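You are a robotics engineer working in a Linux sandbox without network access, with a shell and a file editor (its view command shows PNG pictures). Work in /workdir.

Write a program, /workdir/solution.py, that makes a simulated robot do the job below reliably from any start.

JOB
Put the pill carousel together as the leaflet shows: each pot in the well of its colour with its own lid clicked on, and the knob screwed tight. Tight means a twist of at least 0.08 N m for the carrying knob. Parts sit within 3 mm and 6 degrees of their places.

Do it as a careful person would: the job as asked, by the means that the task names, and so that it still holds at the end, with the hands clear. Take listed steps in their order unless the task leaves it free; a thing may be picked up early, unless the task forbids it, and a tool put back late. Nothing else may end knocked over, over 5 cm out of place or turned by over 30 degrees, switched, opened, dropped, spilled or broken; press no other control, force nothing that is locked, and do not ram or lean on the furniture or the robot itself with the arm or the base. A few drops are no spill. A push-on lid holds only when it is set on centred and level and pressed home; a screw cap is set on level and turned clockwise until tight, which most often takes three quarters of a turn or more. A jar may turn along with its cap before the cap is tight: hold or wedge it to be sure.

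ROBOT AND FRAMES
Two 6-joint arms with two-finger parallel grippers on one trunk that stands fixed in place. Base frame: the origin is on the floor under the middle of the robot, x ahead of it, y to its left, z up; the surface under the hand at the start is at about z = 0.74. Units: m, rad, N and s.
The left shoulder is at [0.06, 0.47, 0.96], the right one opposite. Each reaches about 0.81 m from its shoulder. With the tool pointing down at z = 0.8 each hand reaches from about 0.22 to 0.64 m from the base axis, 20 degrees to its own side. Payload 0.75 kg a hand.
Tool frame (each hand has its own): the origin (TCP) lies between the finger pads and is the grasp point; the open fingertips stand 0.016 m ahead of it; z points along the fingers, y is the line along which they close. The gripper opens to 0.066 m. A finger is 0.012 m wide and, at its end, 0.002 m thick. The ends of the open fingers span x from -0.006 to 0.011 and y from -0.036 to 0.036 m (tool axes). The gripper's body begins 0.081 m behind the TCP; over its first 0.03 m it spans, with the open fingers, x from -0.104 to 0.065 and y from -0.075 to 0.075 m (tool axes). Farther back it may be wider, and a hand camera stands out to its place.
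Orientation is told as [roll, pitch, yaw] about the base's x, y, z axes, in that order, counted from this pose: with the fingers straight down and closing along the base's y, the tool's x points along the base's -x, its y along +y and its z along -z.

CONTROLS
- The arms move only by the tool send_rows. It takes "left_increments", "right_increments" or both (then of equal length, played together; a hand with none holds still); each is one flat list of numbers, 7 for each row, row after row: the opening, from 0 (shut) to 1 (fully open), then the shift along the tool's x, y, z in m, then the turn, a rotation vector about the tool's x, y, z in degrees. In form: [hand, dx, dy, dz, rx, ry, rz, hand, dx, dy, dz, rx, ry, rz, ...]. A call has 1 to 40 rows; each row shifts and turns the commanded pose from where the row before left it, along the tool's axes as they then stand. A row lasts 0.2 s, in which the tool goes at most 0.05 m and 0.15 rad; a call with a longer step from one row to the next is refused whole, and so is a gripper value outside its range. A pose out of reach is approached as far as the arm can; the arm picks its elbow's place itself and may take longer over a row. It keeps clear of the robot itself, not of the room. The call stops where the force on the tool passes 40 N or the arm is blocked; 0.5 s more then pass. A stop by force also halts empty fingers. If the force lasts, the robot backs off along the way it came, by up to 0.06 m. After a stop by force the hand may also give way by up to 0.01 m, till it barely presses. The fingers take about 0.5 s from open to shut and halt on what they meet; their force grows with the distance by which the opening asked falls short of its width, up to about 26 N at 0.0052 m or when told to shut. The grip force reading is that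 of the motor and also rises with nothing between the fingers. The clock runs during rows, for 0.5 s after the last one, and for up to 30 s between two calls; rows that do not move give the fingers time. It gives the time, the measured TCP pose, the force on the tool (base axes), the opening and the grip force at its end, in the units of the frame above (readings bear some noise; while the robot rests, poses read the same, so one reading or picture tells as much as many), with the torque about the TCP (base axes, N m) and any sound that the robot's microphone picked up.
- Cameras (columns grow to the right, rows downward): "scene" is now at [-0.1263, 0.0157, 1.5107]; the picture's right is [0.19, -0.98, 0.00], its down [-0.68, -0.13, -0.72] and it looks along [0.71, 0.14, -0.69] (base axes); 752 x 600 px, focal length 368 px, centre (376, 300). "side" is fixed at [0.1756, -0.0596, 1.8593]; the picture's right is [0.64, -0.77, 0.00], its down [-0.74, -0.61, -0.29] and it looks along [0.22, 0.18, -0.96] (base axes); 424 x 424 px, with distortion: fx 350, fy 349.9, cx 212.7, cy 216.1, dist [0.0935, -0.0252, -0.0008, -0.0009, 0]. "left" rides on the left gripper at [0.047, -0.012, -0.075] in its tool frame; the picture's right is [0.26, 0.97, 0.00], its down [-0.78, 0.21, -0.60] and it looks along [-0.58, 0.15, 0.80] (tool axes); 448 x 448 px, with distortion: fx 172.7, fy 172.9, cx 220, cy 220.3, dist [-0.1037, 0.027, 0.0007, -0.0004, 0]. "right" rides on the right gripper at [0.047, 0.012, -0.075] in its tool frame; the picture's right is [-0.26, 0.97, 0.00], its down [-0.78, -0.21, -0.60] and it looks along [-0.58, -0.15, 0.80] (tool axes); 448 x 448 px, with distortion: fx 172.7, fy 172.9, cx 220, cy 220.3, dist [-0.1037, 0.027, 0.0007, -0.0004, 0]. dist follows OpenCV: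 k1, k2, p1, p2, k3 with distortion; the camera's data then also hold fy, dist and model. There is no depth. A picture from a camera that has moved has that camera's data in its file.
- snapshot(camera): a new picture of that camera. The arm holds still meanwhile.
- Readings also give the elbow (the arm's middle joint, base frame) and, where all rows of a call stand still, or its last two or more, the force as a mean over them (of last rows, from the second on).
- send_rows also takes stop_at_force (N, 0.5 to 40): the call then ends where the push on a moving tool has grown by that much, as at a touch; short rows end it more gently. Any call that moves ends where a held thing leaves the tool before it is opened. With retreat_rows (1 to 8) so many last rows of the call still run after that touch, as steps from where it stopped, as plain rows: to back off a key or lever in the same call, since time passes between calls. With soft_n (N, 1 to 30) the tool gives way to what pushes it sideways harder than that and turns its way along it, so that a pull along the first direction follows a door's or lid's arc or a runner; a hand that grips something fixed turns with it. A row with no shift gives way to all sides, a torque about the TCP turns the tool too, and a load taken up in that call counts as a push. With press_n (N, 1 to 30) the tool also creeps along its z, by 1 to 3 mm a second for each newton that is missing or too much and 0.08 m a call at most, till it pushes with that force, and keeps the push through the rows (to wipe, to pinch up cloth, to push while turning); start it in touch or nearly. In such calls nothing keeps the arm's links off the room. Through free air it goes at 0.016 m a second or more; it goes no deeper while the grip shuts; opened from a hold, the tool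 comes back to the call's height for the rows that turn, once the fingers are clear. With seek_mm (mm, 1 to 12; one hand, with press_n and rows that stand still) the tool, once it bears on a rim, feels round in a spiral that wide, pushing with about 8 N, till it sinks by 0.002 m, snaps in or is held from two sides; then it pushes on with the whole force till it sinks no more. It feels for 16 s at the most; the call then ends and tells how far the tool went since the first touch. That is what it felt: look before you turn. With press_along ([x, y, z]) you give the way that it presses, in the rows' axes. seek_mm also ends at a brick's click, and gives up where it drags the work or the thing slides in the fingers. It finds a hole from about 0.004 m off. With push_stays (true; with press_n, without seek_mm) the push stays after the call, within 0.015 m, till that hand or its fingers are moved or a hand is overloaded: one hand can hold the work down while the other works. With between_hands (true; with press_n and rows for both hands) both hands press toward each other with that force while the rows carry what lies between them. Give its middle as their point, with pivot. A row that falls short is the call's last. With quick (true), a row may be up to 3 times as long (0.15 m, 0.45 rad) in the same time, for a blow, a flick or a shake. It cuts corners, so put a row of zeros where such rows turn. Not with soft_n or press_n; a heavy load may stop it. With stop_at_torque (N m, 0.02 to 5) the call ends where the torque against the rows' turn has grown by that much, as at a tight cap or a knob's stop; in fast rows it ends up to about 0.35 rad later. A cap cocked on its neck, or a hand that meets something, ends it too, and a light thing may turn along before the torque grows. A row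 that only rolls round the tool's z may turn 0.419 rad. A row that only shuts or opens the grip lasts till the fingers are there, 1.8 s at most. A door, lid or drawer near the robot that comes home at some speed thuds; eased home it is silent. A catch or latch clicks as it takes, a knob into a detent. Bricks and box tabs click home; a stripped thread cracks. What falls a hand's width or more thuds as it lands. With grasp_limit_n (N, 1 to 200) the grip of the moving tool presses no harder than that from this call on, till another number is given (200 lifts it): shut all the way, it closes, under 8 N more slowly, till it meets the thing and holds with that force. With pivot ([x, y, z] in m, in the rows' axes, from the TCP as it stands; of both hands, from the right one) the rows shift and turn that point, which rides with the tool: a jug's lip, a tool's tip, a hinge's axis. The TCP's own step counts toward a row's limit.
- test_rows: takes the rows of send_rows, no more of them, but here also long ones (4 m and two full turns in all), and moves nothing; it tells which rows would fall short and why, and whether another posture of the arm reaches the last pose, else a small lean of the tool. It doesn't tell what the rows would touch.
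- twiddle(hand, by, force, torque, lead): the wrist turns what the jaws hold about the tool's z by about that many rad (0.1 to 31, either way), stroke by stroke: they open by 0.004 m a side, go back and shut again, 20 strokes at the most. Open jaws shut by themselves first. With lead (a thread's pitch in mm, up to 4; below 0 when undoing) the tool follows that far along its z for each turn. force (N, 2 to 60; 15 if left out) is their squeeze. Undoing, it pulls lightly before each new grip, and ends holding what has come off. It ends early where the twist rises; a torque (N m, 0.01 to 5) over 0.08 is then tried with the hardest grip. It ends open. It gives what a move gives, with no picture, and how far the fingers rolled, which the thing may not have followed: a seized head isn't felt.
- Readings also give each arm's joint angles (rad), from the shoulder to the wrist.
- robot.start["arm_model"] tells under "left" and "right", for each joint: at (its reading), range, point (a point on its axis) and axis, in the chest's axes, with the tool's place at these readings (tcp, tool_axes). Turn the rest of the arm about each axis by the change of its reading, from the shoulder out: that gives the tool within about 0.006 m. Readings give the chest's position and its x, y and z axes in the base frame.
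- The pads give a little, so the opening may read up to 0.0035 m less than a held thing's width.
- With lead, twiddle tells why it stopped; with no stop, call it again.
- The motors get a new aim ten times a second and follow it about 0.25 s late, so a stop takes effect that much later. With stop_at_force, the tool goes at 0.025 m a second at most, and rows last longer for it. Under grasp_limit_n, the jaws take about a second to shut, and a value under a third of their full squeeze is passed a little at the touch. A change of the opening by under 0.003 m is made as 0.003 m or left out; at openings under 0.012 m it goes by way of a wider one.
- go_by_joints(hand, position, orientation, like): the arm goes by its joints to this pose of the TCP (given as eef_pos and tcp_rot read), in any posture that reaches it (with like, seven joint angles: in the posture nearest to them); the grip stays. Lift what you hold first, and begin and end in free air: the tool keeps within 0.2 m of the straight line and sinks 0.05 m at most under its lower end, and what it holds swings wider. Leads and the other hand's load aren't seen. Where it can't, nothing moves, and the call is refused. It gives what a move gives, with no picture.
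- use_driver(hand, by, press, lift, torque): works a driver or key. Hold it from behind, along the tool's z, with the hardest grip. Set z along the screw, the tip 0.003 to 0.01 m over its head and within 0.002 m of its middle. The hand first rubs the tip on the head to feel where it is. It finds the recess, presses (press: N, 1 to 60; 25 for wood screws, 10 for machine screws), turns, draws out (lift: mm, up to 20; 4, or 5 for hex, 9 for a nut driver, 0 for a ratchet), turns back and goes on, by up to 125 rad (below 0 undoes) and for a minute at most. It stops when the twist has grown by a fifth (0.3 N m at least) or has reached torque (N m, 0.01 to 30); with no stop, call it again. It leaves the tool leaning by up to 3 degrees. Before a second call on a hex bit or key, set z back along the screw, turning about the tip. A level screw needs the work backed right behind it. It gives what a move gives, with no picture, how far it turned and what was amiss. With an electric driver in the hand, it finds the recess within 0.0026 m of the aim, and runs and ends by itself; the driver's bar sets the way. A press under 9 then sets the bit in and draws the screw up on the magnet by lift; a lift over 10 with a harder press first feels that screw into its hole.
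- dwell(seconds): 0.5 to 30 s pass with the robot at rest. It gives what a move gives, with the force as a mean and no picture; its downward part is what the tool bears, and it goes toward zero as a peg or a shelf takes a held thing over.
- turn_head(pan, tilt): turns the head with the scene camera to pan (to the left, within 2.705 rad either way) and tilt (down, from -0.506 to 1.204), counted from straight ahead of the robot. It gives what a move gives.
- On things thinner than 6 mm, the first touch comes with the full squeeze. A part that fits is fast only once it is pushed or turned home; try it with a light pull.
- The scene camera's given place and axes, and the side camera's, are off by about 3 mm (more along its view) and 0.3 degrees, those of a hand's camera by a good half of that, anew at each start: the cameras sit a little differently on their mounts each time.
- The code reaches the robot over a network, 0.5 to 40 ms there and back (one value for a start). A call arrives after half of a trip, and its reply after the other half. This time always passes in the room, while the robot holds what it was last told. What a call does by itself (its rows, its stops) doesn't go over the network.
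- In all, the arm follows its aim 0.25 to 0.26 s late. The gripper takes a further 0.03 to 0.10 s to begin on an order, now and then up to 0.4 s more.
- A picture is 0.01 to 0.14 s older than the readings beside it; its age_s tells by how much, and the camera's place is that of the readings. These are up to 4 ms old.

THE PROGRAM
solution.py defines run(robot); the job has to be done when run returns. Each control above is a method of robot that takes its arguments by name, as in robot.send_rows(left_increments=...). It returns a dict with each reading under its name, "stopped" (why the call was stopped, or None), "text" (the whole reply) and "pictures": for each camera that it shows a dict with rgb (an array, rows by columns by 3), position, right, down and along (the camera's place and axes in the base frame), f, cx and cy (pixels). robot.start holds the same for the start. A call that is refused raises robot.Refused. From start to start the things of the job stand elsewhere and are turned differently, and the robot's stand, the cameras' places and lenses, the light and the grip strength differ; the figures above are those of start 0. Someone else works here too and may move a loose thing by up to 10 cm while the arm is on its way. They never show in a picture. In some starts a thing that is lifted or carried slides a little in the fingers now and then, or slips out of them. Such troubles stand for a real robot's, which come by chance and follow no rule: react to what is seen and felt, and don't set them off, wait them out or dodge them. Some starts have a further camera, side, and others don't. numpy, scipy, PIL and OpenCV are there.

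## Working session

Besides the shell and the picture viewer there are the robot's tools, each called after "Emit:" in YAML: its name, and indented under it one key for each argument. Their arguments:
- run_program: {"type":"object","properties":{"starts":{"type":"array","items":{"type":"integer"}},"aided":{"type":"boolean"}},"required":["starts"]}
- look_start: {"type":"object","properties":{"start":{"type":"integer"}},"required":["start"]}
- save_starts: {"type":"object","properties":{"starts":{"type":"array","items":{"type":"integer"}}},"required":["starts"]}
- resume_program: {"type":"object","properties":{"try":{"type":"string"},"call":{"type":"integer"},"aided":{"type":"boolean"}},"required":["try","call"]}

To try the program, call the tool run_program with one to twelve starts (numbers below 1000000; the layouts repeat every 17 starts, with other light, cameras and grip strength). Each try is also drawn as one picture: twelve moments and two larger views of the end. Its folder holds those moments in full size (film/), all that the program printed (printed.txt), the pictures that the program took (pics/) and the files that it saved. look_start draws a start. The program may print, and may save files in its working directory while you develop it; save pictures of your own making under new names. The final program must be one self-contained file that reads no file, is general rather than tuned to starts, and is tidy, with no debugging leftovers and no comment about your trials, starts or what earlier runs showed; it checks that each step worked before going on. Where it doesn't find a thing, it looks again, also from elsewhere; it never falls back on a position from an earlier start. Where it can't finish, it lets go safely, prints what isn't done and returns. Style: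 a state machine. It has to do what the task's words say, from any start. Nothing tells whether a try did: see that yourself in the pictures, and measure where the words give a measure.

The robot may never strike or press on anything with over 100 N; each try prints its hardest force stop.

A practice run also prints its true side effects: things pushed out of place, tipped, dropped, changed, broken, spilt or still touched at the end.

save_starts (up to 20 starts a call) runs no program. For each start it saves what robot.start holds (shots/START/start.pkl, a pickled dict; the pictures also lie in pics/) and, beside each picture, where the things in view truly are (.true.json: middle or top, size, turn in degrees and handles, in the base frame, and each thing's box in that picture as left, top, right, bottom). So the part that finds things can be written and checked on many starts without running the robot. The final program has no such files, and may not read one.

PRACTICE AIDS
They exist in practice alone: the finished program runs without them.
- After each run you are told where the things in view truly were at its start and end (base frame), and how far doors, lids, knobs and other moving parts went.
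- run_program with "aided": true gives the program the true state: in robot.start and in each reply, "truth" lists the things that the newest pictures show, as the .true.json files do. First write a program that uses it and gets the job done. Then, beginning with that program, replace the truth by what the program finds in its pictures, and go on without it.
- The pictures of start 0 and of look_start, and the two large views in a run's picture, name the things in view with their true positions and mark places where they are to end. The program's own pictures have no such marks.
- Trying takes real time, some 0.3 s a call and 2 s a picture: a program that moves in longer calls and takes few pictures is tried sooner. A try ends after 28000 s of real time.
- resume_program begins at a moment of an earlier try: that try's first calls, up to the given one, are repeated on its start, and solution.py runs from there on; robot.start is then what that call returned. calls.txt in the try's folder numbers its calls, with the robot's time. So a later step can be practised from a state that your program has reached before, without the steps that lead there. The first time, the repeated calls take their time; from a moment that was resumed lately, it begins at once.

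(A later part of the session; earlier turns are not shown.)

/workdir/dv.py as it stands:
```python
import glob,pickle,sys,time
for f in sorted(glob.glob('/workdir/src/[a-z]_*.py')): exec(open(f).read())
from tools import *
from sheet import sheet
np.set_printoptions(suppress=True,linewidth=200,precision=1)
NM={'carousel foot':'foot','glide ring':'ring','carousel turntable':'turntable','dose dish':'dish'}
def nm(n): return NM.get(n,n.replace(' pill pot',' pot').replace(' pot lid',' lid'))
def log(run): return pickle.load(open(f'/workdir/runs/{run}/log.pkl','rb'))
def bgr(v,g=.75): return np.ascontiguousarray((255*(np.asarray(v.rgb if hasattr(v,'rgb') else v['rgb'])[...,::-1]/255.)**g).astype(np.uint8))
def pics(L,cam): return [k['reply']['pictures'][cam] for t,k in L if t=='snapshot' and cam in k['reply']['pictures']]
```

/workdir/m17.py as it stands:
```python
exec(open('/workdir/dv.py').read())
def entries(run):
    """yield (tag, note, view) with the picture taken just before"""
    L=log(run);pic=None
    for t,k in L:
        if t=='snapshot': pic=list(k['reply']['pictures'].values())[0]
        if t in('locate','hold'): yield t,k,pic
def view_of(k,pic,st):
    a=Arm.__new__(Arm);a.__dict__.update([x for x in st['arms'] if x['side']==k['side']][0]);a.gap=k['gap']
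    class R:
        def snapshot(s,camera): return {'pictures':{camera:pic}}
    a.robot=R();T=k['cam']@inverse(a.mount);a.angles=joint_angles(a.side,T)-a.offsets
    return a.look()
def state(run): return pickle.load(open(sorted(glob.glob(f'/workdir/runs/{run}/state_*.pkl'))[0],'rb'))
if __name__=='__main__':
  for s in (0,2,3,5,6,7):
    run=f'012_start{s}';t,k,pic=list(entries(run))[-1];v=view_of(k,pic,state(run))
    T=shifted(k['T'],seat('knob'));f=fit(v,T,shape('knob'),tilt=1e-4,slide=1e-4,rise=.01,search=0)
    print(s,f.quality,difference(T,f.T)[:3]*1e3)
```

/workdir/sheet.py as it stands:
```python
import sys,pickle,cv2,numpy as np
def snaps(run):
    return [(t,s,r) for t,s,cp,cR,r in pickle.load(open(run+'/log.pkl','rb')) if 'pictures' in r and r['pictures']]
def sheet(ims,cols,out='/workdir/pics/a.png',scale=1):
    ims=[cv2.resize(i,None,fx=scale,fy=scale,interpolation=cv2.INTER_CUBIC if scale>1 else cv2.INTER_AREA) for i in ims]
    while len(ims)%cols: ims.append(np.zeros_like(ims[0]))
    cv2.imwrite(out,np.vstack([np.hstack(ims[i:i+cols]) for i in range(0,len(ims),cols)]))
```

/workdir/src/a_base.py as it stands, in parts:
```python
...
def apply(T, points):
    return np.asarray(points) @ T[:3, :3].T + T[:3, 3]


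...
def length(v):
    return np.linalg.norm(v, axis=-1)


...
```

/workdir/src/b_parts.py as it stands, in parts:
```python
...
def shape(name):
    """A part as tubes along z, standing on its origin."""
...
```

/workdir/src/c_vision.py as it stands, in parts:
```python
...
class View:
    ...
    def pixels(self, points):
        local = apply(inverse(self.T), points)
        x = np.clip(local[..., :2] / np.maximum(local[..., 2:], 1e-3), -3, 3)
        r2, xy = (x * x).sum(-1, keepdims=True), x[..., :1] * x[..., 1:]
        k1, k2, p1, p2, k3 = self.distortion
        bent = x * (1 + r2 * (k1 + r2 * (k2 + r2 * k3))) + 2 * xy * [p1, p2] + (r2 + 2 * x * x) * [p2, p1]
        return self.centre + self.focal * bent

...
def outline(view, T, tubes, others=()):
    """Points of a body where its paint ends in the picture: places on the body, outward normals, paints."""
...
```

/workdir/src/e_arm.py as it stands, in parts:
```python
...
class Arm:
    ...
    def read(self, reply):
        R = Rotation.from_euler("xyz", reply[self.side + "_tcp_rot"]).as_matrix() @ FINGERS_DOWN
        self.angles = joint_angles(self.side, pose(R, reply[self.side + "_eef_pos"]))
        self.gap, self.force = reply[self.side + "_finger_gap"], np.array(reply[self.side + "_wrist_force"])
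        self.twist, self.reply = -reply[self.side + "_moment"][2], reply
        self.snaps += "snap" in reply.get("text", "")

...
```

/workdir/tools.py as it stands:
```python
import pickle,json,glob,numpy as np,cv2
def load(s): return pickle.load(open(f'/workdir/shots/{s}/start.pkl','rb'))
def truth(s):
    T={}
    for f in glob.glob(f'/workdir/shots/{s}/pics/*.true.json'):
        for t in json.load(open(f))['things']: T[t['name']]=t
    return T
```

Emit:
resume_program:
  try: "012_start0"
  call: 161
  aided: true

```text
start 0: the program ran to its end; ended at 511 s after 169 calls; force stops 0; side effects: none; picture: runs/014_start0/film.png
truly, at the start (base frame, m): carousel foot middle [0.572, 0.169, 0.806], turned -93.0 degrees; glide ring middle [0.313, 0.178, 0.744], turned -175.0 degrees; carousel turntable middle [0.529, 0.464, 0.754], turned 25.0 degrees; red pill pot middle [0.611, 0.034, 0.757], turned -143.0 degrees; orange pill pot middle [0.636, -0.197, 0.757], turned 158.0 degrees; yellow pill pot middle [0.548, -0.336, 0.757], turned 40.0 degrees; green pill pot middle [0.467, -0.173, 0.757], turned 159.0 degrees; blue pill pot middle [0.55, -0.103, 0.757], turned -104.0 degrees; purple pill pot middle [0.504, -0.267, 0.757], turned 89.0 degrees; pink pill pot middle [0.388, -0.155, 0.757], turned -149.0 degrees; long column middle [0.419, 0.118, 0.76], turned -154.0 degrees; dose dish middle [0.301, 0.355, 0.747], turned 174.0 degrees; short column middle [0.362, 0.442, 0.746], turned -116.0 degrees; red pot lid middle [0.296, -0.177, 0.746], turned -99.0 degrees; orange pot lid middle [0.431, 0.206, 0.746], turned 116.0 degrees; yellow pot lid middle [0.471, -0.072, 0.746], turned -162.0 degrees
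truly, at the end (base frame, m): carousel turntable middle [0.44, 0.076, 0.778], turned -29.0 degrees; red pill pot middle [0.611, 0.034, 0.757], turned -143.0 degrees; orange pill pot middle [0.636, -0.197, 0.757], turned 158.0 degrees; yellow pill pot middle [0.548, -0.336, 0.757], turned 40.0 degrees; green pill pot middle [0.467, -0.173, 0.757], turned 159.0 degrees; blue pill pot middle [0.55, -0.103, 0.757], turned -104.0 degrees; purple pill pot middle [0.504, -0.267, 0.757], turned 89.0 degrees; pink pill pot middle [0.388, -0.155, 0.757], turned -149.0 degrees; long column middle [0.44, 0.077, 0.812], turned -165.0 degrees; dose dish middle [0.44, 0.077, 0.839], turned 142.0 degrees; red pot lid middle [0.296, -0.177, 0.746], turned -99.0 degrees; orange pot lid middle [0.431, 0.206, 0.746], turned 116.0 degrees; yellow pot lid middle [0.471, -0.072, 0.746], turned -162.0 degrees; green pot lid middle [0.459, 0.304, 0.746], turned 1.0 degrees; blue pot lid middle [0.415, -0.281, 0.746], turned -127.0 degrees; purple pot lid middle [0.301, -0.035, 0.746], turned 12.0 degrees
The carousel is put together.
```

```bash
cd /workdir; cut -c1-150 runs/014_start0/dev.txt | tail -n +10
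```

```text
[295.2] locate foot q 0.92 [ 0.04  0.22 -0.13 -0.38 -0.04  0.55] z 0.7402
[296.4] hover [0.29 0.05 2.98]
[298.0] down [ 0.74  0.91 -4.41] [ 5.  -4.5 15.1]
[298.0] === screw knob
[298.0] begin q5 0.020 twist -0.01 tcp [ -0.17   1.18 143.82] tilt 0.003 gap 0.0338 turned 0.0
[301.5] fwd q5 2.743 twist -0.01 tcp [  0.23   1.29 143.41] tilt 0.003 gap 0.0338 turned 2.7
[301.5]    see held q 0.95 [ -1.29   1.8  126.3 ] in tool [-1.57  0.15 17.11] T[0.442, 0.067, 0.806]/0/-109.0 0/-21.0
[303.8]    see roll 2.8 q 0.84 [ -2.57   1.75 125.14] in tool [-3.39  0.39 18.26] T[0.442, 0.067, 0.806]/0/-109.0 0/-21.0
[305.4]    see roll 1.4 q 0.81 [ -2.06   1.71 125.52] in tool [-0.61 -1.89 18.69] T[0.442, 0.067, 0.806]/0/-109.0 0/-21.0
[307.0]    see roll 0.0 q 0.76 [ -1.08   2.07 125.79] in tool [ 1.49 -0.28 18.62] T[0.442, 0.067, 0.806]/0/-109.0 0/-21.0
[308.8]    see roll -1.4 q 0.81 [ -1.61   2.34 126.15] in tool [ 0.78  2.17 18.45] T[0.442, 0.067, 0.806]/0/-109.0 0/-21.0
[310.3]    see back q 0.85 [ -1.67   1.95 126.2 ] in tool [-1.93  1.42 19.5 ] T[0.442, 0.067, 0.806]/0/-109.0 0/-21.0
[313.1] settled q5 -2.743 twist -0.03 tcp [ -2.61   2.55 146.32] tilt 0.016 gap 0.0509 turned 2.7
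[314.5] shut q5 -2.743 twist -0.0 tcp [ -1.42   4.15 146.41] tilt 0.018 gap 0.0348 turned 2.7
[322.8] fwd q5 2.737 twist -0.08 tcp [ -3.61   3.26 145.41] tilt 0.003 gap 0.0348 turned 8.2
[322.8]    see held q 0.98 [ -2.99   2.32 124.76] in tool [ 0.97  0.6  20.65] T[0.442, 0.067, 0.806]/0/-109.0 0/-22.0
[328.0]    see back q 0.83 [ -2.94   3.09 124.63] in tool [-1.19  1.16 23.87] T[0.442, 0.067, 0.806]/0/-109.0 0/-22.0
[330.8] settled q5 -2.745 twist -0.0 tcp [ -3.1    3.36 143.91] tilt 0.003 gap 0.0509 turned 8.2
[332.1] shut q5 -2.746 twist -0.02 tcp [ -2.7    3.36 143.91] tilt 0.002 gap 0.0338 turned 8.2
[335.4]    >> send_rows stopped in row 8 (left hand): the torque grew by the amount asked; the commanded pose is now the measured one ['stopped in row
[336.1] STOP q5 -1.631 twist 0.04 tcp [ -2.4    3.56 144.01] tilt 0.001 gap 0.0338 turned 9.3
[336.1] fwd q5 -1.631 twist 0.04 tcp [ -2.4    3.56 144.01] tilt 0.001 gap 0.0338 turned 9.3
[336.1]    see held q 1.00 [ -3.     3.4  124.84] in tool [ 0.49  0.32 19.17] T[0.442, 0.067, 0.806]/0/-109.0 0/-22.0
[338.8]    see back q 0.80 [ -3.37   3.2  124.8 ] in tool [ 0.06  1.04 20.31] T[0.442, 0.067, 0.806]/0/-109.0 0/-22.0
[341.6] settled q5 -2.738 twist -0.02 tcp [ -2.7    2.77 146.21] tilt 0.002 gap 0.0509 turned 9.3
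[342.9] shut q5 -2.733 twist 0.02 tcp [ -2.8    3.06 146.21] tilt 0.002 gap 0.0338 turned 9.3
[351.3]    >> send_rows stopped in row 29 (left hand): the torque grew by the amount asked; the commanded pose is now the measured one ['stopped in ro
[352.0] STOP q5 2.454 twist 0.03 tcp [ -2.6    2.87 145.3 ] tilt 0.000 gap 0.0338 turned 14.5
[352.0] fwd q5 2.454 twist 0.03 tcp [ -2.6    2.87 145.3 ] tilt 0.000 gap 0.0338 turned 14.5
[352.0]    see held q 0.95 [ -3.18   2.78 123.62] in tool [-0.56  0.15 21.68] T[0.442, 0.067, 0.806]/0/-109.0 0/-22.0
[356.9]    see back q 0.83 [ -2.9    3.43 123.5 ] in tool [-1.68 -0.08 23.5 ] T[0.442, 0.067, 0.806]/0/-109.0 0/-22.0
[359.7] settled q5 -2.748 twist -0.07 tcp [ -3.29   2.56 143.  ] tilt 0.001 gap 0.0509 turned 14.5
[361.1] shut q5 -2.744 twist -0.02 tcp [ -2.8    3.37 142.99] tilt 0.002 gap 0.0338 turned 14.5
[363.7]    >> send_rows stopped in row 9 (left hand): the torque grew by the amount asked; the commanded pose is now the measured one ['stopped in row
[364.4] STOP q5 -1.600 twist 0.01 tcp [ -2.6    3.26 142.7 ] tilt 0.001 gap 0.0338 turned 15.6
[364.4] fwd q5 -1.600 twist 0.01 tcp [ -2.6    3.26 142.7 ] tilt 0.001 gap 0.0338 turned 15.6
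[364.4]    see held q 1.00 [ -2.73   3.74 123.22] in tool [-0.26  0.41 19.48] T[0.442, 0.067, 0.806]/0/-109.0 0/-22.0
[367.1]    see back q 0.78 [ -2.96   3.57 122.99] in tool [-0.73 -0.19 18.01] T[0.442, 0.067, 0.806]/0/-109.0 0/-22.0
[369.9] settled q5 -2.745 twist -0.0 tcp [ -2.08   1.98 144.21] tilt 0.010 gap 0.0509 turned 15.6
[371.2] shut q5 -2.747 twist 0.01 tcp [ -2.29   1.99 144.4 ] tilt 0.009 gap 0.0341 turned 15.6
[379.2] fwd q5 2.742 twist -0.0 tcp [  1.12   2.81 143.1 ] tilt 0.008 gap 0.0341 turned 21.1
[379.2]    see held q 0.93 [ -0.64   3.38 122.23] in tool [-2.02  0.12 20.85] T[0.442, 0.067, 0.806]/0/-109.0 0/-23.0
[384.1]    see back q 0.75 [ -0.38   3.62 122.43] in tool [-2.05 -0.07 21.77] T[0.442, 0.067, 0.806]/0/-109.0 0/-23.0
[385.1] settled q5 -2.748 twist 0.05 tcp [ -0.29   3.58 140.51] tilt 0.004 gap 0.0509 turned 21.1
[386.4] shut q5 -2.749 twist -0.0 tcp [ -0.29   4.57 138.9 ] tilt 0.006 gap 0.0348 turned 21.1
[395.1] fwd q5 2.739 twist -0.0 tcp [ -1.6    4.86 138.  ] tilt 0.005 gap 0.0348 turned 26.6
[395.1]    see held q 0.95 [ -0.98   4.51 121.55] in tool [ 0.76  0.13 16.44] T[0.442, 0.067, 0.806]/0/-109.0 0/-24.0
[399.8]    see back q 0.74 [ -1.52   4.72 121.27] in tool [-0.39 -0.4  16.84] T[0.442, 0.067, 0.806]/0/-109.0 0/-24.0
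[402.9] settled q5 -2.754 twist -0.02 tcp [ -1.91   5.38 139.77] tilt 0.005 gap 0.0509 turned 26.6
[404.2] shut q5 -2.755 twist 0.03 tcp [ -1.61   5.19 139.66] tilt 0.010 gap 0.0341 turned 26.6
[413.3] fwd q5 2.739 twist -0.01 tcp [ -2.3    5.16 138.49] tilt 0.001 gap 0.0341 turned 32.1
[413.3]    see held q 0.97 [ -1.96   5.09 120.27] in tool [ 0.32 -0.05 18.22] T[0.442, 0.067, 0.806]/0/-109.0 0/-24.0
[418.2]    see back q 0.80 [ -2.19   4.78 120.85] in tool [ 0.99 -0.49 17.63] T[0.442, 0.067, 0.806]/0/-109.0 0/-24.0
[419.2] settled q5 -2.752 twist 0.04 tcp [ -2.8    4.86 140.  ] tilt 0.002 gap 0.0509 turned 32.1
[420.5] shut q5 -2.751 twist 0.05 tcp [ -1.1    5.67 139.82] tilt 0.004 gap 0.0348 turned 32.1
[426.8] fwd q5 2.725 twist -0.12 tcp [ -1.     5.57 138.79] tilt 0.002 gap 0.0348 turned 37.6
[426.8]    see held q 1.00 [ -1.22   5.54 119.19] in tool [-0.21  0.14 19.6 ] T[0.442, 0.067, 0.806]/0/-109.0 0/-23.0
[431.7]    see back q 0.74 [ -1.34   5.59 119.25] in tool [-0.31 -0.44 19.16] T[0.442, 0.067, 0.806]/0/-109.0 0/-23.0
[431.7] settled q5 -2.752 twist 0.02 tcp [ -1.59   5.16 138.41] tilt 0.002 gap 0.0509 turned 37.6
[433.1] shut q5 -2.755 twist -0.02 tcp [ -1.     5.57 138.7 ] tilt 0.001 gap 0.0338 turned 37.6
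[435.3]    >> send_rows stopped in row 5 (left hand): the torque grew by the amount asked; the commanded pose is now the measured one ['stopped in row
[436.1] STOP q5 -2.547 twist 0.03 tcp [ -0.99   5.47 138.61] tilt 0.003 gap 0.0338 turned 37.8
[436.1]    see stop q 1.00 [ -1.26   5.93 119.23] in tool [-0.55  0.16 19.38] T[0.442, 0.067, 0.806]/0/-109.0 0/-23.0
[438.2] more -2.519 q5 -2.543 twist -0.21 tcp [ -0.89   5.47 138.61] tilt 0.003 gap 0.0338 turned 37.8
[440.4] more -2.489 q5 -2.533 twist -0.39 tcp [ -0.89   5.47 138.61] tilt 0.003 gap 0.0338 turned 37.8
[442.5] more -2.459 q5 -2.505 twist -0.42 tcp [ -0.79   5.37 138.61] tilt 0.004 gap 0.0338 turned 37.8
[444.6] more -2.429 q5 -2.484 twist -0.51 tcp [ -0.78   5.07 138.61] tilt 0.005 gap 0.0338 turned 37.8
[444.6]    see more q 0.97 [ -1.22   5.95 119.28] in tool [-1.02  0.32 19.33] T[0.442, 0.067, 0.806]/0/-109.0 0/-23.0
[446.8] more -2.399 q5 -2.455 twist -0.49 tcp [ -0.79   5.18 138.6 ] tilt 0.003 gap 0.0341 turned 37.8
[449.0] more -2.369 q5 -2.425 twist -0.52 tcp [ -0.48   4.78 138.41] tilt 0.005 gap 0.0341 turned 37.8
[451.1] more -2.339 q5 -2.399 twist -0.49 tcp [ -0.38   4.88 138.41] tilt 0.004 gap 0.0341 turned 37.8
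[453.2] more -2.309 q5 -2.367 twist -0.51 tcp [ -0.48   4.38 138.41] tilt 0.006 gap 0.0343 turned 37.8
[453.2]    see more q 1.00 [ -0.86   6.52 118.92] in tool [-2.25  0.41 19.48] T[0.442, 0.067, 0.806]/0/-109.0 0/-25.0
[455.4] more -2.279 q5 -2.335 twist -0.49 tcp [ -0.97   3.98 138.31] tilt 0.008 gap 0.0343 turned 37.8
[457.6] more -2.249 q5 -2.295 twist -0.37 tcp [ -1.09   4.77 138.61] tilt 0.003 gap 0.0343 turned 37.8
[459.7] more -2.219 q5 -2.266 twist -0.39 tcp [ -1.08   4.38 138.51] tilt 0.006 gap 0.0346 turned 37.8
[461.8] more -2.189 q5 -2.227 twist -0.31 tcp [ -1.38   4.37 138.61] tilt 0.005 gap 0.0343 turned 37.8
[461.8]    see more q 1.00 [ -1.29   8.25 118.75] in tool [-3.95  0.47 19.84] T[0.442, 0.067, 0.806]/0/-109.0 0/-28.0
[462.7] fwd q5 -2.227 twist -0.03 tcp [ -1.38   4.37 138.61] tilt 0.005 gap 0.0343 turned 37.8
[462.7]    see held q 1.00 [ -1.21   8.11 118.96] in tool [-3.82  0.37 19.63] T[0.442, 0.067, 0.806]/0/-109.0 0/-28.0
[465.2]    see back q 0.82 [ -1.46   7.85 118.91] in tool [-3.2  -1.56 21.79] T[0.442, 0.067, 0.806]/0/-109.0 0/-28.0
[468.0] settled q5 -2.741 twist -0.02 tcp [ -1.6    6.08 138.49] tilt 0.005 gap 0.0504 turned 37.8
[469.3] shut q5 -2.742 twist -0.02 tcp [ -1.71   7.17 138.79] tilt 0.002 gap 0.0348 turned 37.8
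[474.9]    >> send_rows stopped in row 17 (left hand): the held thing left the tool; the commanded pose is now the measured one ['stopped in row 17 (l
[475.6] STOP q5 -1.748 twist -0.01 tcp [-18.2   -9.34 138.36] tilt 0.015 gap 0.0 turned 38.8
[475.6]    see stop q 0.00 [ -1.46   7.85 118.91] in tool [-24.07  -3.01  19.11] T[0.442, 0.067, 0.806]/0/-109.0 0/-30.0
[477.8] more -1.717 q5 -1.718 twist 0.02 tcp [-18.31  -8.65 137.35] tilt 0.012 gap 0.0 turned 38.8
[479.9] more -1.687 q5 -1.694 twist -0.07 tcp [-18.31  -8.64 137.25] tilt 0.013 gap 0.0 turned 38.8
[482.0] more -1.657 q5 -1.660 twist -0.04 tcp [-18.31  -8.54 137.15] tilt 0.013 gap 0.0 turned 38.8
[484.2] more -1.627 q5 -1.629 twist -0.05 tcp [-18.31  -8.54 137.15] tilt 0.013 gap 0.0 turned 38.8
[484.2]    see more q 0.00 [ -1.46   7.85 118.91] in tool [-23.71  -0.8   17.95] T[0.442, 0.067, 0.806]/0/-109.0 0/-30.0
[486.4] more -1.597 q5 -1.599 twist 0.01 tcp [-18.41  -8.45 137.25] tilt 0.012 gap 0.0 turned 38.8
[488.5] more -1.567 q5 -1.571 twist -0.01 tcp [-18.41  -8.35 137.25] tilt 0.012 gap 0.0 turned 38.8
[490.6] more -1.537 q5 -1.540 twist -0.07 tcp [-18.41  -8.35 137.35] tilt 0.012 gap 0.0 turned 38.8
[492.8] more -1.507 q5 -1.510 twist -0.06 tcp [-18.41  -8.35 137.35] tilt 0.012 gap 0.0 turned 38.8
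[492.8]    see more q 0.00 [ -1.46   7.85 118.91] in tool [-23.6    1.74  18.16] T[0.442, 0.067, 0.806]/0/-109.0 0/-29.0
[494.9] more -1.477 q5 -1.481 twist -0.05 tcp [-18.41  -8.25 137.25] tilt 0.012 gap 0.0 turned 38.8
[497.1] more -1.447 q5 -1.454 twist -0.07 tcp [-18.41  -8.25 137.25] tilt 0.013 gap 0.0 turned 38.8
[499.2] more -1.417 q5 -1.425 twist -0.05 tcp [-18.51  -8.25 137.26] tilt 0.013 gap 0.0 turned 38.8
[501.3] more -1.387 q5 -1.395 twist -0.1 tcp [-18.71  -8.25 137.25] tilt 0.012 gap 0.0 turned 38.8
[501.3]    see more q 0.00 [ -1.46   7.85 118.91] in tool [-23.46   4.18  18.05] T[0.442, 0.067, 0.806]/0/-109.0 0/-29.0
[502.1] === release knob
[505.0] === check knob
[505.0] locate foot q 0.89 [  -2.01    9.09    0.33   -1.89    1.   -166.3 ] z 0.7406
[505.0] fitted knob  T[0.442, 0.067, 0.806]/0/-109.0
[505.0] === plan knob
[505.0] STATE 329 knob
[505.0] === stop knob
```

```bash
cd /workdir
for s in 0 1 2 3 4 5 6 7; do echo "== $s"; grep -h -B2 "SLID\|Setback" runs/012_start$s/dev.txt | grep -v "^--" | cut -c1-190 | head -22; done
```

```text
== 0
== 1
[244.0]    >> send_rows None ['the left tool went since the first touch: [-0.0048, 0.0031, 0.0001]']
[244.8] sought [-1.77 -2.63 -0.53] T[0.468, 0.012, 0.877]/2/-152.0 T[0.473, 0.011, 0.806]/0/19.0
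[244.8] !! Setback the short column did not go in
[983.5] === park_part pink pot
[985.0] in hand pink pot q 0.16 [ 0. -0.  0.] slid q 1.00 [  1.96   0.42   3.79 -68.53 146.22   6.23] T[0.395, -0.132, 0.774]/2/80.0
[985.0] !! SLID
== 2
== 3
[68.3] grasp miss [ -1.03  -1.47  -0.78 -10.43   9.81  -1.76]
[71.0] in hand ring q 0.70 [ 0.23 -0.63  0.48] slid q 0.98 [  0.53  -0.2   -2.98 -22.39 120.39   5.11] T[0.36, 0.035, 0.764]/0/176.0
[71.0] !! SLID
[77.1]    >> send_rows stopped in row 1 (right hand): the force on the tool passed its limit at 40 N (the readings are from after the stop); the commanded pose is now the measured one ['stop
[77.8]    >> go_by_joints None ['stops so far: 1, the hardest at 40 N']
[77.8] !! Setback the right arm: stopped in row 1 (right hand): the force on the tool passed its limit at 40 N (the readings are from after the stop); the commanded pose is now the measured 
[335.0]    >> go_by_joints None ['stops so far: 1, the hardest at 40 N']
[335.0] sought [-0.88 -0.94 -3.88]  T[0.395, 0.04, 0.806]/0/-76.0
[335.0] !! Setback the knob did not go in
== 4
[57.1] stance right lean 0.5 cost 1.2
[67.0] locate ring q 0.00 [ 0.  0.  0.  0.  0. -0.] z 0.7400
[67.0] !! Setback the ring is not where it was
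[258.3]    >> send_rows None ['the left tool went since the first touch: [-0.0079, 0.0004, 0.0]']
[259.0] sought [-3.44 -7.56 -0.46] T[0.426, 0.038, 0.878]/0/-34.0 T[0.435, 0.04, 0.806]/0/-97.0
[259.0] !! Setback the dish did not go in
[439.4] === check knob
[439.4] locate foot q 0.22 [-0.12  6.05  1.31 -2.1  -0.17  3.31] z 0.7415
[439.4] !! Setback the foot is not where it was
== 5
== 6
[122.2] === fit ring
[125.8] in hand ring q 0.38 [ 0. -0.  0.] slid q 0.64 [  1.89  -0.04  -1.78  65.    36.82 -13.21] T[0.461, 0.122, 0.89]/0/-80.0
[125.8] !! SLID
[271.5]    >> send_rows None ['the left tool went since the first touch: [0.0047, 0.0087, 0.0001]']
[272.2] sought [-0.1   9.19 -0.3 ]  T[0.466, 0.12, 0.805]/0/86.0
[272.2] !! Setback the knob did not go in
== 7
```

```bash
cd /workdir && sed -n 1,24p runs/012_start3/dev.txt | cut -c1-200; cat > m19.py <<'EOF'
exec(open('/workdir/dv.py').read())
np.set_printoptions(precision=3)
L=log('012_start3')
for t,k in L:
    if 'args' in k and 't' in k['reply'] and 66<k['reply']['t']<84:
        r=k['reply'];print(t,r['t'],r['right_joint angles'],r['right_eef_pos'],r['right_wrist_force'],r['right_moment'],r['stopped'])
        if t=='send_rows':
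            a=np.reshape(k['args'].get('right_increments',np.zeros(7)),(-1,7));print(len(a),a[:3])
import re
F=[]
for s in range(8):
  if s==1: continue
  for t,k in log(f'012_start{s}'):
    if 'args' in k and 't' in k['reply']:
        r=k['reply']
        for side in('left','right'):
            if side+'_increments' in k['args']: F.append((r[side+'_joint angles'][3],length(np.array(r[side+'_wrist_force'])),r[side+'_joint angles'][5]))
F=np.array(F)
for lo in np.arange(.4,2.6,.2):
    m=(F[:,0]>lo)&(F[:,0]<=lo+.2)
    if m.any(): print('%.1f'%lo,m.sum(),np.percentile(F[m,1],[50,90,100]))
EOF
python3 m19.py
```

```text
[0.0] === start None
[1.5] === survey None
[55.4] === plan None
[55.4] STATE 27 None
[55.4] === pick ring
[55.4] stance right lean 0.2 cost 0.1
[63.1] locate ring q 0.84 [-0.28  0.48 -0.88 -1.15  1.27  0.  ] z 0.7391
[68.3] grasp miss [ -1.03  -1.47  -0.78 -10.43   9.81  -1.76]
[71.0] in hand ring q 0.70 [ 0.23 -0.63  0.48] slid q 0.98 [  0.53  -0.2   -2.98 -22.39 120.39   5.11] T[0.36, 0.035, 0.764]/0/176.0
[71.0] !! SLID
[71.0] === park_part ring
[75.0] in hand ring q 0.76 [ 0. -0.  0.] slid q 0.82 [ -0.51  -0.61   2.2    4.73 -48.5   -1.29] T[0.37, -0.214, 0.762]/7/140.0
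[77.1]    >> send_rows stopped in row 1 (right hand): the force on the tool passed its limit at 40 N (the readings are from after the stop); the commanded pose is now the measured one ['stops so far: 
[77.8]    >> go_by_joints None ['stops so far: 1, the hardest at 40 N']
[77.8] !! Setback the right arm: stopped in row 1 (right hand): the force on the tool passed its limit at 40 N (the readings are from after the stop); the commanded pose is now the measured one
[77.8] === recover ring
[79.1]    >> send_rows None ['stops so far: 1, the hardest at 40 N']
[80.4]    >> send_rows None ['stops so far: 1, the hardest at 40 N']
[80.4] === survey ring
[85.2]    >> send_rows None ['stops so far: 1, the hardest at 40 N']
[86.2]    >> turn_head None ['stops so far: 1, the hardest at 40 N']
[86.2] === plan ring
[86.2] STATE 47 ring
[86.2] === pick dish
send_rows 66.3 [1.023, 0.941, 0.0, 1.056, 0.021, 0.963, 0.031] [0.3626, 0.0328, 0.7682] [-2.1, -1.4, 1.5] [0.07, -0.15, 0.04] None
2 [[ 1.    -0.001 -0.001 -0.     0.168 -0.023 -0.12 ]
 [ 1.     0.     0.     0.    -0.    -0.     0.   ]]
send_rows 67.2 [1.023, 0.941, 0.0, 1.056, 0.021, 0.963, 0.028] [0.3625, 0.0327, 0.768] [-1.5, -2.9, 3.4] [0.11, 0.03, -0.05] None
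2 [[ 1.    -0.    -0.    -0.     0.09  -0.03  -0.208]
 [ 1.     0.     0.     0.    -0.     0.    -0.   ]]
send_rows 68.3 [1.025, 0.962, 0.0, 1.058, 0.016, 0.934, 0.035] [0.3638, 0.0333, 0.7567] [-7.1, -11.9, 5.0] [0.29, 0.02, -0.01] None
3 [[ 1.    -0.001 -0.     0.007 -0.01  -0.526 -0.014]
 [ 1.     0.001 -0.     0.006  0.011  0.175  0.102]
 [ 1.     0.     0.     0.    -0.     0.     0.   ]]
send_rows 69.7 [1.026, 0.962, 0.0, 1.056, 0.014, 0.935, 0.037] [0.3626, 0.0339, 0.7566] [-4.2, -7.5, 5.0] [0.27, 0.1, -0.01] None
3 [[0. 0. 0. 0. 0. 0. 0.]
 [0. 0. 0. 0. 0. 0. 0.]
 [0. 0. 0. 0. 0. 0. 0.]]
send_rows 71.0 [1.026, 0.927, 0.0, 1.056, 0.014, 0.97, 0.037] [0.3628, 0.0343, 0.7761] [0.9, 2.6, -6.5] [0.23, -0.14, 0.02] None
4 [[ 0.    -0.013  0.001 -0.025 -0.104 -2.397 -0.035]
 [ 0.    -0.002  0.    -0.01  -0.009  0.032 -0.014]
 [ 0.    -0.001  0.    -0.005 -0.003  0.047 -0.007]]
send_rows 75.0 [0.749, 0.417, 0.0, 2.115, -0.422, 0.36, 0.787] [0.3745, -0.2176, 0.7741] [-0.2, 1.1, 3.4] [-0.14, 0.18, -0.14] None
17 [[ 0.    -0.001  0.    -0.008 -0.002  0.2   -0.012]
 [ 0.    -0.004  0.    -0.019 -0.02   0.007 -0.032]
 [ 0.    -0.002  0.    -0.01  -0.01   0.003 -0.017]]
send_rows 76.4 [0.752, 0.468, 0.0, 2.11, -0.508, 0.319, 0.878] [0.3756, -0.2166, 0.7577] [-13.6, -12.7, 25.4] [0.3, 0.72, 0.38] None
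4 [[ 0.    -0.001  0.001  0.004 -0.19  -0.4   -0.151]
 [ 0.     0.003  0.001  0.01   0.097 -0.035  0.107]
 [ 0.     0.001  0.001  0.005  0.049 -0.02   0.053]]
send_rows 77.1 [0.744, 0.468, 0.0, 2.11, -0.506, 0.319, 0.859] [0.3774, -0.2189, 0.7578] [-2.8, -3.2, 3.6] [0.25, 0.15, 0.2] stopped in row 1 (right hand): the force on the tool passed its limit at 40 N (the readings are from after the stop); the commanded pose is now the measured one
3 [[1. 0. 0. 0. 0. 0. 0.]
 [1. 0. 0. 0. 0. 0. 0.]
 [1. 0. 0. 0. 0. 0. 0.]]
go_by_joints 77.8 [0.747, 0.468, 0.0, 2.11, -0.497, 0.318, 0.85] [0.3765, -0.2175, 0.7578] [-1.3, 0.3, -0.5] [0.01, 0.0, 0.02] None
send_rows 79.1 [0.745, 0.466, 0.0, 2.11, -0.499, 0.318, 0.853] [0.377, -0.2177, 0.758] [-1.4, -0.3, -1.1] [-0.14, 0.04, 0.0] None
3 [[1. 0. 0. 0. 0. 0. 0.]
 [1. 0. 0. 0. 0. 0. 0.]
 [1. 0. 0. 0. 0. 0. 0.]]
send_rows 80.4 [0.745, 0.382, 0.0, 2.11, -0.401, 0.393, 0.759] [0.377, -0.2179, 0.7875] [2.4, 2.4, -7.3] [0.19, -0.16, 0.13] None
4 [[ 1.    -0.005  0.    -0.011 -0.206 -0.366  0.248]
 [ 1.    -0.004 -0.    -0.014 -0.094  0.118 -0.025]
 [ 1.    -0.002 -0.    -0.007 -0.024  0.105 -0.022]]
0.6 174 [ 9.275 17.95  22.411]
0.8 334 [ 6.049 15.353 23.5  ]
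1.0 256 [ 5.353 14.229 20.153]
1.2 221 [ 4.912 12.112 19.153]
1.4 87 [ 5.907 10.258 17.444]
1.6 80 [ 6.672 11.153 12.344]
1.8 26 [ 6.281  9.588 11.162]
2.0 92 [ 7.077 10.626 31.487]
2.2 32 [ 4.713  9.238 11.869]
2.4 23 [ 6.975  9.462 10.55 ]
```

```bash
cd /workdir && for s in 0 2 3 4 5 6 7; do echo "== $s"; grep -h "in hand" runs/012_start$s/dev.txt | sed -E 's/ +/ /g; s/in hand //; s/^\[[0-9.]+\] //' | cut -c1-135; done | awk '{print}' | head -130
```

```text
== 0
green lid q 1.00 [-0.43 0.03 -0.41] slid q 1.00 [-0.27 -0.06 -0.73 6.46 8.14 -2.83] 
green lid q 0.94 [ 0. -0. 0.] slid q 0.99 [ -0.24 0.06 0.69 7.27 -13.96 -3.51] 
pink lid q 1.00 [-0.11 0.06 -0.15] slid q 1.00 [ 0.09 -0.05 -0.6 14.8 15.45 -2.94] 
pink lid q 1.00 [ 0. 0. -0.] slid q 1.00 [ 0.09 -0.02 -0.21 10.51 6.53 -2.18] 
long column q 1.00 [-0.04 -0.19 0.33] slid q 0.98 [ 0.12 -0.48 -2.57 -15.53 -96.05 3.1 ] T[0.418, 0.118, 0.779]/1/-153.0
long column q 1.00 [0. 0. 0.] slid q 1.00 [ 0.14 -0.34 -3.68 -23.01 -130.56 4.15] T[0.553, 0.328, 0.778]/1/-124.0
ring q 0.73 [-4.5 0.89 2.16] slid q 0.92 [-2.62 0.09 -2.33 11.4 96.03 -2.53] T[0.316, 0.175, 0.766]/1/-177.0
ring q 0.59 [ 0. -0. 0.] slid q 0.68 [ 1.03 0.56 -2.89 51.56 71.93 -12.2 ] T[0.439, 0.067, 0.888]/1/-165.0
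turntable q 0.81 [-0.48 0.06 -0.9 ] slid q 0.80 [-0.44 0.06 -0.82 1.01 2.86 -3.03] T[0.529, 0.464, 0.774]/0/25.0
turntable q 0.80 [-0. -0. -0.] slid q 0.79 [ 0.04 -0.03 0.1 1.39 3.2 0.01] T[0.441, 0.066, 0.894]/0/-20.0
long column q 0.98 [0.06 0.04 0.11] slid q 0.98 [ 0.15 -0.08 -2.38 -28.88 -80.94 5.8 ] T[0.554, 0.327, 0.78]/0/-124.0
long column q 0.37 [ 0. -0. 0.] slid q 0.38 [ 0.34 -4.45 -2.61 129.82 -64.81 -26.27] T[0.441, 0.067, 0.906]/0/-155.0
dish q 1.00 [-0.27 0.24 0.33] slid q 1.00 [-0.01 0.2 -0.36 23.54 28.88 -2.52] T[0.305, 0.352, 0.769]/0/174.0
dish q 0.55 [ 0. -0. 0.] slid q 0.57 [ 0.47 0.01 -0.77 18.42 23.31 -1.1 ] T[0.441, 0.067, 0.894]/0/153.0
short column q 0.00 [ 0. 0. -0.] slid q 0.00 [ 0. 0. -0. -0. 0. -0.] T[0.365, 0.441, 0.767]/1/-113.0
short column q 0.00 [ 0. 0. -0.] slid q 0.00 [ 0. 0. -0. 0. 0. 0.] T[0.442, 0.067, 0.893]/1/-154.0
knob q 0.97 [-0.1 0.31 -0.9 ] slid q 1.00 [ -0.16 0.11 -1. 34.62 -22.2 0.19] 
knob q 0.97 [ 0. -0. 0.] slid q 0.95 [ 0.67 -0.46 -0.66 94.8 51.38 0.01] 
== 2
ring q 0.82 [-4.58 0.58 2.99] slid q 0.94 [-3.2 0.65 -0.23 23.59 71.02 -5.28] T[0.422, 0.097, 0.764]/1/5.0
ring q 0.70 [-0. 0. -0.] slid q 0.89 [ 1.79 -0.08 -4.28 18.06 93.78 -3.53] T[0.283, -0.053, 0.766]/0/-16.0
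ring q 0.75 [-2. 0.41 1.9 ] slid q 0.92 [ 0.33 0.18 -3.53 11.43 120.17 -1.49] T[0.282, -0.052, 0.763]/0/-16.0
ring q 0.53 [0. 0. 0.] slid q 0.68 [ 0.6 1.21 -2.67 64.22 97.37 -14.48] T[0.417, 0.061, 0.891]/0/2.0
turntable q 0.79 [-0.02 0.09 -0.39] slid q 0.82 [ 0. 0.07 -0.38 3.32 1.55 1.36] T[0.531, 0.261, 0.772]/0/-91.0
turntable q 0.80 [ 0. -0. -0.] slid q 0.82 [ 0.1 -0.05 0. 2.73 1.52 -1.07] T[0.418, 0.059, 0.896]/0/-115.0
long column q 1.00 [-0.24 -0.01 0.62] slid q 1.00 [ -0.33 -0.17 -0.91 -5.95 -72.04 1.64] T[0.548, 0.083, 0.781]/0/151.0
long column q 0.67 [ 0. -0. 0.] slid q 0.57 [ 0.93 -0.5 -0.64 30.64 21.35 -9.55] T[0.419, 0.058, 0.907]/0/115.0
dish q 1.00 [-0.19 0.33 -0.38] slid q 1.00 [ 0.05 0.24 -1.01 23.92 27.06 -2.79] T[0.343, 0.239, 0.768]/0/-108.0
dish q 0.64 [ 0. -0. 0.] slid q 0.64 [ 0.13 -0.11 -0.12 9.02 3.15 -1.25] T[0.419, 0.058, 0.893]/0/-117.0
short column q 1.00 [-1.56 0.29 0.45] slid q 1.00 [-1.62 0.32 0.88 -5.59 20.06 1.21] T[0.468, 0.414, 0.766]/0/80.0
short column q 0.10 [ 0. -0. 0.] slid q 0.10 [ 0.05 -0.02 0.03 -0.02 -0.04 0. ] T[0.415, 0.057, 0.892]/0/38.0
knob q 1.00 [ 0.12 0.22 -0.47] slid q 1.00 [ 0.22 -0.08 -0.78 68.08 -26.28 -0.66] 
knob q 0.92 [-0. -0. -0.] slid q 0.95 [ -0.54 -0.23 0.37 48.97 -50.06 1.28] 
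== 3
ring q 0.70 [ 0.23 -0.63 0.48] slid q 0.98 [ 0.53 -0.2 -2.98 -22.39 120.39 5.11] T[0.36, 0.035, 0.764]/0/176.0
ring q 0.76 [ 0. -0. 0.] slid q 0.82 [ -0.51 -0.61 2.2 4.73 -48.5 -1.29] T[0.37, -0.214, 0.762]/7/140.0
dish q 1.00 [-0.32 0.62 0.98] slid q 1.00 [-0.11 0.47 0.44 28.13 25.63 -3.11] T[0.368, 0.124, 0.762]/0/-90.0
dish q 1.00 [-0. -0. -0.] slid q 1.00 [ 0.17 -0.13 -0.5 21.01 20.55 -1.36] T[0.37, 0.209, 0.769]/0/-82.0
ring q 0.79 [-2.46 -0.97 3.25] slid q 0.90 [ -0.15 -0.71 -2.26 -1.45 108.93 0.45] T[0.369, -0.213, 0.762]/0/141.0
ring q 0.33 [0. 0. 0.] slid q 0.41 [ 1.75 -1.12 -8.64 211.67 13.75 -64.22] T[0.391, 0.036, 0.892]/0/174.0
turntable q 0.75 [ 0.25 0.32 -0.16] slid q 0.75 [ 0.19 0.33 -0.29 -0.12 -4.24 2.11] T[0.541, 0.201, 0.77]/1/113.0
turntable q 0.71 [ 0. -0. 0.] slid q 0.77 [ 0.09 0.04 0.33 6.64 -1.67 45.09] T[0.393, 0.042, 0.896]/0/87.0
long column q 0.86 [-0.33 -0.14 -0.05] slid q 0.89 [ -0.6 -0.15 -1.55 38.88 -101.22 -11.63] T[0.363, -0.093, 0.78]/0/-67.0
long column q 0.68 [0. 0. 0.] slid q 0.65 [ -0.59 -0.14 1.49 -6.19 -18.76 0.76] T[0.397, 0.04, 0.905]/0/-61.0
dish q 1.00 [-2.04 0.5 0.65] slid q 1.00 [-1.7 0.32 -0.24 15.81 32.48 -3.31] T[0.371, 0.21, 0.769]/0/-83.0
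dish q 0.68 [0. 0. 0.] slid q 0.69 [ 0.06 0.03 -0.11 17.26 10.63 -3.5 ] T[0.395, 0.042, 0.891]/0/-95.0
short column q 1.00 [ 0.68 0.19 -0.08] slid q 1.00 [ 0.93 0.09 -0.63 -5.04 13.86 0.5 ] T[0.282, 0.338, 0.768]/0/12.0
short column q 0.00 [ 0. -0. 0.] slid q 0.00 [ 0. -0. 0. -0. 0. -0.] T[0.394, 0.041, 0.89]/1/-11.0
knob q 1.00 [-0.19 -0.38 -0.74] slid q 0.98 [ -0.42 -0.35 -0.42 -36.34 -28.59 7.23] 
knob q 0.98 [-0. 0. -0.] slid q 0.98 [ -0.44 -0.05 0.53 -23.45 -44.92 4.47] 
knob q 1.00 [-0.09 0.33 0.19] slid q 0.95 [ -0.15 0.31 0.09 33.9 -26.14 0.05] 
knob q 0.98 [-0. -0. -0.] slid q 0.98 [ -0.34 -0.23 0.5 103.35 -3.52 -0.11] 
knob q 0.93 [-0. -0. -0.] slid q 0.91 [ -0.07 -0.66 -0.09 144.91 -10.26 -2.79] 
== 4
ring q 0.73 [-4.18 1.38 5.33] slid q 0.93 [ -1.39 0.59 -1.45 3.01 112.02 -0.88] T[0.57, 0.061, 0.76]/1/-166.0
ring q 0.41 [ 0. -0. 0.] slid q 0.57 [ 3.43 0.34 -5.17 56.81 32.99 -25.22] T[0.426, 0.044, 0.895]/1/-168.0
turntable q 0.75 [-0.25 0.13 -0.04] slid q 0.72 [-0.18 0.15 -0.04 3.01 3.83 1.38] T[0.494, 0.267, 0.772]/0/-178.0
turntable q 0.76 [ 0. -0. -0.] slid q 0.78 [ 0.12 -0.03 -0.01 2.51 7.18 -0.43] T[0.432, 0.041, 0.89]/1/159.0
long column q 0.78 [-0.34 -0.07 -2.77] slid q 0.76 [-0.16 0.03 -3.95 0.56 -5.54 -0.17] T[0.231, 0.079, 0.781]/0/-41.0
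long column q 0.46 [ 0. -0. 0.] slid q 0.60 [-0.3 0.05 2.68 8.85 13.72 -3.51] T[0.434, 0.04, 0.899]/0/-120.0
dish q 0.93 [-0.47 0.28 0.73] slid q 0.93 [-0.26 0.28 0.09 37.64 31.5 -4.56] T[0.259, 0.192, 0.768]/0/-22.0
dish q 0.58 [0. 0. 0.] slid q 0.58 [ 0.42 -0.09 -0.43 15.74 5.45 -1.53] T[0.435, 0.044, 0.894]/0/-33.0
dish q 0.53 [ 0. -0. 0.] slid q 0.47 [ 2.28 -1.16 -1.77 -64.69 -39.64 6.12] T[0.433, 0.041, 0.891]/1/-33.0
short column q 0.00 [-0. 0. 0.] slid q 0.00 [-0. 0. 0. 0. 0. 0.] T[0.325, 0.301, 0.768]/0/108.0
short column q 0.00 [0. 0. 0.] slid q 0.00 [0. 0. 0. 0. 0. 0.] T[0.432, 0.038, 0.891]/0/92.0
knob q 1.00 [-0.93 0.4 -0.08] slid q 1.00 [ -0.82 0.05 -0.36 75.44 -15.29 -0.02] 
knob q 1.00 [ 0. -0. 0.] slid q 0.95 [ 0.18 -0.73 -0.39 123.8 -22.07 -0.05] 
== 5
long column q 1.00 [ 0.84 0.45 -0.39] slid q 1.00 [ 1.04 0.13 -3.74 -40.74 -101.63 8.76] T[0.352, 0.073, 0.779]/0/-95.0
long column q 0.91 [-0. 0. -0.] slid q 0.92 [ 0.27 -0.36 -3.79 -49.6 -112.22 10.49] T[0.425, 0.337, 0.781]/0/-52.0
ring q 0.75 [-0.22 0.79 1.35] slid q 0.93 [ 0.17 0.67 -0.61 23.13 80.34 -1.92] T[0.352, 0.297, 0.764]/0/-87.0
ring q 0.54 [0. 0. 0.] slid q 0.50 [ 1.36 -0.78 -1.14 -13.16 -17.37 1.14] T[0.417, 0.123, 0.887]/1/-83.0
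turntable q 0.75 [-0.48 0.2 0.05] slid q 0.77 [-0.57 0.18 -0.05 6.76 -5.83 -4.17] T[0.555, 0.422, 0.771]/0/-64.0
turntable q 0.73 [-0. -0. 0.] slid q 0.76 [-0.12 -0.06 -0.04 7.79 -6.05 -0.55] T[0.42, 0.122, 0.897]/0/-102.0
long column q 1.00 [0.03 0.17 0.73] slid q 1.00 [ 0.44 -0.13 -3.01 -41.65 -86.24 4.54] T[0.424, 0.336, 0.781]/0/-52.0
long column q 0.22 [0. 0. 0.] slid q 0.45 [ 6.86 -4.56 -7.99 -1.32 -26.36 6.88] T[0.418, 0.122, 0.904]/0/-79.0
dish q 1.00 [0.07 0.44 0.32] slid q 1.00 [ 0.15 0.39 0.07 24.34 15.4 -2.15] T[0.353, 0.376, 0.768]/0/-4.0
dish q 0.16 [ 0. -0. 0.] slid q 0.50 [ 6.53 -3.41 1.07 -226.69 -43.39 18.01] T[0.417, 0.122, 0.886]/1/-29.0
short column q 0.00 [ 0. 0. -0.] slid q 0.00 [ 0. 0. -0. 0. 0. 0.] T[0.287, 0.368, 0.767]/0/-9.0
short column q 0.00 [ 0. -0. 0.] slid q 0.00 [ 0. -0. 0. 0. 0. 0.] T[0.417, 0.123, 0.892]/0/-28.0
knob q 1.00 [-1.41 0.53 -0.34] slid q 1.00 [-1.15 0.29 -0.7 56.12 10.53 0.07] 
knob q 0.84 [ 0. -0. 0.] slid q 0.87 [ 0.33 -0.66 -0.33 114.65 17.21 2.04] 
== 6
knob q 1.00 [-1.8 0.19 1.39] slid q 1.00 [ -2.1 0.11 1.97 20.46 -7.82 -13.74] 
knob q 0.79 [-0. 0. -0.] slid q 1.00 [ -0.4 0.14 -0.22 9.79 -44.44 -6.63] 
ring q 0.58 [-4.37 1.24 3.12] slid q 0.61 [ -1.85 0.83 -2.22 -28.55 115.11 5.53] T[0.344, 0.146, 0.763]/0/-81.0
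ring q 0.38 [ 0. -0. 0.] slid q 0.64 [ 1.89 -0.04 -1.78 65. 36.82 -13.21] T[0.461, 0.122, 0.89]/0/-80.0
turntable q 0.80 [-0.54 0.02 -0.84] slid q 0.78 [-0.45 0.03 -0.67 6.04 5.65 0.77] T[0.506, 0.364, 0.773]/0/11.0
turntable q 0.80 [ 0. 0. -0.] slid q 0.81 [ 0.14 0.06 0.15 4.15 7.97 -1.04] T[0.464, 0.121, 0.897]/0/-16.0
long column q 1.00 [-1.55 0.78 1.04] slid q 1.00 [ -1.31 0.56 -2.28 -43.34 -102.37 8.97] T[0.328, 0.057, 0.782]/2/-21.0
long column q 0.39 [-0. -0. 0.] slid q 0.40 [ 0.06 -0.4 -1.79 -25.63 -58.37 5.97] T[0.464, 0.122, 0.907]/2/-4.0
dish q 0.99 [-0.48 0.34 -0.09] slid q 1.00 [-0.08 0.13 -1.16 32.55 45.67 -3.62] T[0.307, 0.253, 0.768]/0/-125.0
dish q 0.57 [ 0. -0. 0.] slid q 0.57 [ 0.46 -0.27 -0.72 28.17 20.41 -2.76] T[0.462, 0.12, 0.891]/0/-124.0
short column q 0.00 [ 0. 0. -0.] slid q 0.00 [ 0. 0. -0. 0. -0. -0.] T[0.301, 0.374, 0.768]/0/100.0
short column q 0.00 [ 0. 0. -0.] slid q 0.00 [ 0. 0. -0. 0. -0. 0.] T[0.464, 0.119, 0.892]/1/82.0
knob q 1.00 [-1.02 0.18 -0.21] slid q 1.00 [ -0.98 0.04 -0.33 20.72 -12.3 0.02] 
knob q 1.00 [ 0. -0. 0.] slid q 0.95 [ -0.55 -0.8 0.56 96.95 -48.38 1.8 ] 
knob q 1.00 [ 0. -0. 0.] slid q 0.95 [ -0.41 -0.23 0.5 9.59 -38.53 -0.84] 
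== 7
ring q 0.75 [-3.62 0.83 2.91] slid q 0.96 [ -1.67 0.83 -1.76 16.1 107. -2.48] T[0.471, 0.202, 0.763]/0/-146.0
ring q 0.56 [ 0. -0. 0.] slid q 0.62 [ 2.97 -0.52 -3.6 8.97 9.67 0.44] T[0.434, 0.035, 0.892]/0/-161.0
turntable q 0.82 [-0.15 0.26 -0.93] slid q 0.82 [ 0. 0.27 -0.75 1.38 9.57 -2.78] T[0.432, 0.374, 0.773]/0/-1.0
turntable q 0.82 [ 0. -0. 0.] slid q 0.85 [ 0.16 -0.02 0.19 1.8 9.37 0.09] T[0.437, 0.035, 0.897]/1/-36.0
long column q 1.00 [-0.64 0.26 0.13] slid q 1.00 [ -0.6 0.15 -1.72 -24.62 -63.97 5.04] T[0.303, -0.073, 0.78]/0/148.0
long column q 0.53 [0. 0. 0.] slid q 0.59 [ 2.37 1.58 0.83 -79.24 196.7 14.79] T[0.44, 0.035, 0.907]/1/165.0
dish q 0.96 [-0.81 0.67 0.47] slid q 1.00 [-0.31 0.48 -0.73 21.17 42.94 -4.03] T[0.576, 0.162, 0.766]/0/62.0
dish q 0.64 [ 0. -0. 0.] slid q 0.65 [ 0.55 -0.1 -0.87 21.63 19.71 -4.23] T[0.437, 0.033, 0.891]/0/43.0
short column q 0.00 [-0. 0. 0.] slid q 0.00 [-0. 0. 0. 0. -0. 0.] T[0.297, 0.345, 0.768]/0/-162.0
short column q 0.00 [-0. 0. 0.] slid q 0.00 [-0. 0. 0. 0. 0. 0.] T[0.438, 0.035, 0.892]/0/178.0
knob q 1.00 [ 0.32 0.61 -2.05] slid q 1.00 [ 0.56 0.34 -2.52 66.19 -5.38 0.31] 
knob q 0.98 [ 0. 0. -0.] slid q 0.98 [ 0.33 -0.19 -0.5 60.52 -2.02 0.53] 
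```

```bash
cd /workdir && cat > m20.py <<'EOF'
exec(open('/workdir/m17.py').read().split("if __name__")[0])
def draw(v,T,tubes,scale=3,box=(130,120,310,290),others=()):
    im=cv2.resize(bgr(v,.6),None,fx=scale,fy=scale,interpolation=cv2.INTER_CUBIC)
    p,n,_=outline(v,T,tubes,others)
    if len(p):
        for x,y in v.pixels(apply(T,p)): cv2.circle(im,(int((x+.5)*scale),int((y+.5)*scale)),1,(0,0,255),-1)
    x0,y0,x1,y1=[b*scale for b in box]
    return im[y0:y1,x0:x1]
if __name__=='__main__':
    ims=[]
    for s in (0,4):
      run=f'012_start{s}';st=state(run)
      for name in sys.argv[1:]:
        E=[(t,k,p) for t,k,p in entries(run) if k['name']==name and (t=='hold' or k['gap']>0)][-3:]
        row=[]
        for t,k,p in E:
            v=view_of(k,p,st);row.append(cv2.resize(draw(v,k['T'],shape(name),box=(120,110,330,290)),(525,450)))
        ims.append(np.hstack(row))
    cv2.imwrite('pics/k2.png',np.vstack(ims))
EOF
python3 m20.py ring
```

```text
(no output)
```

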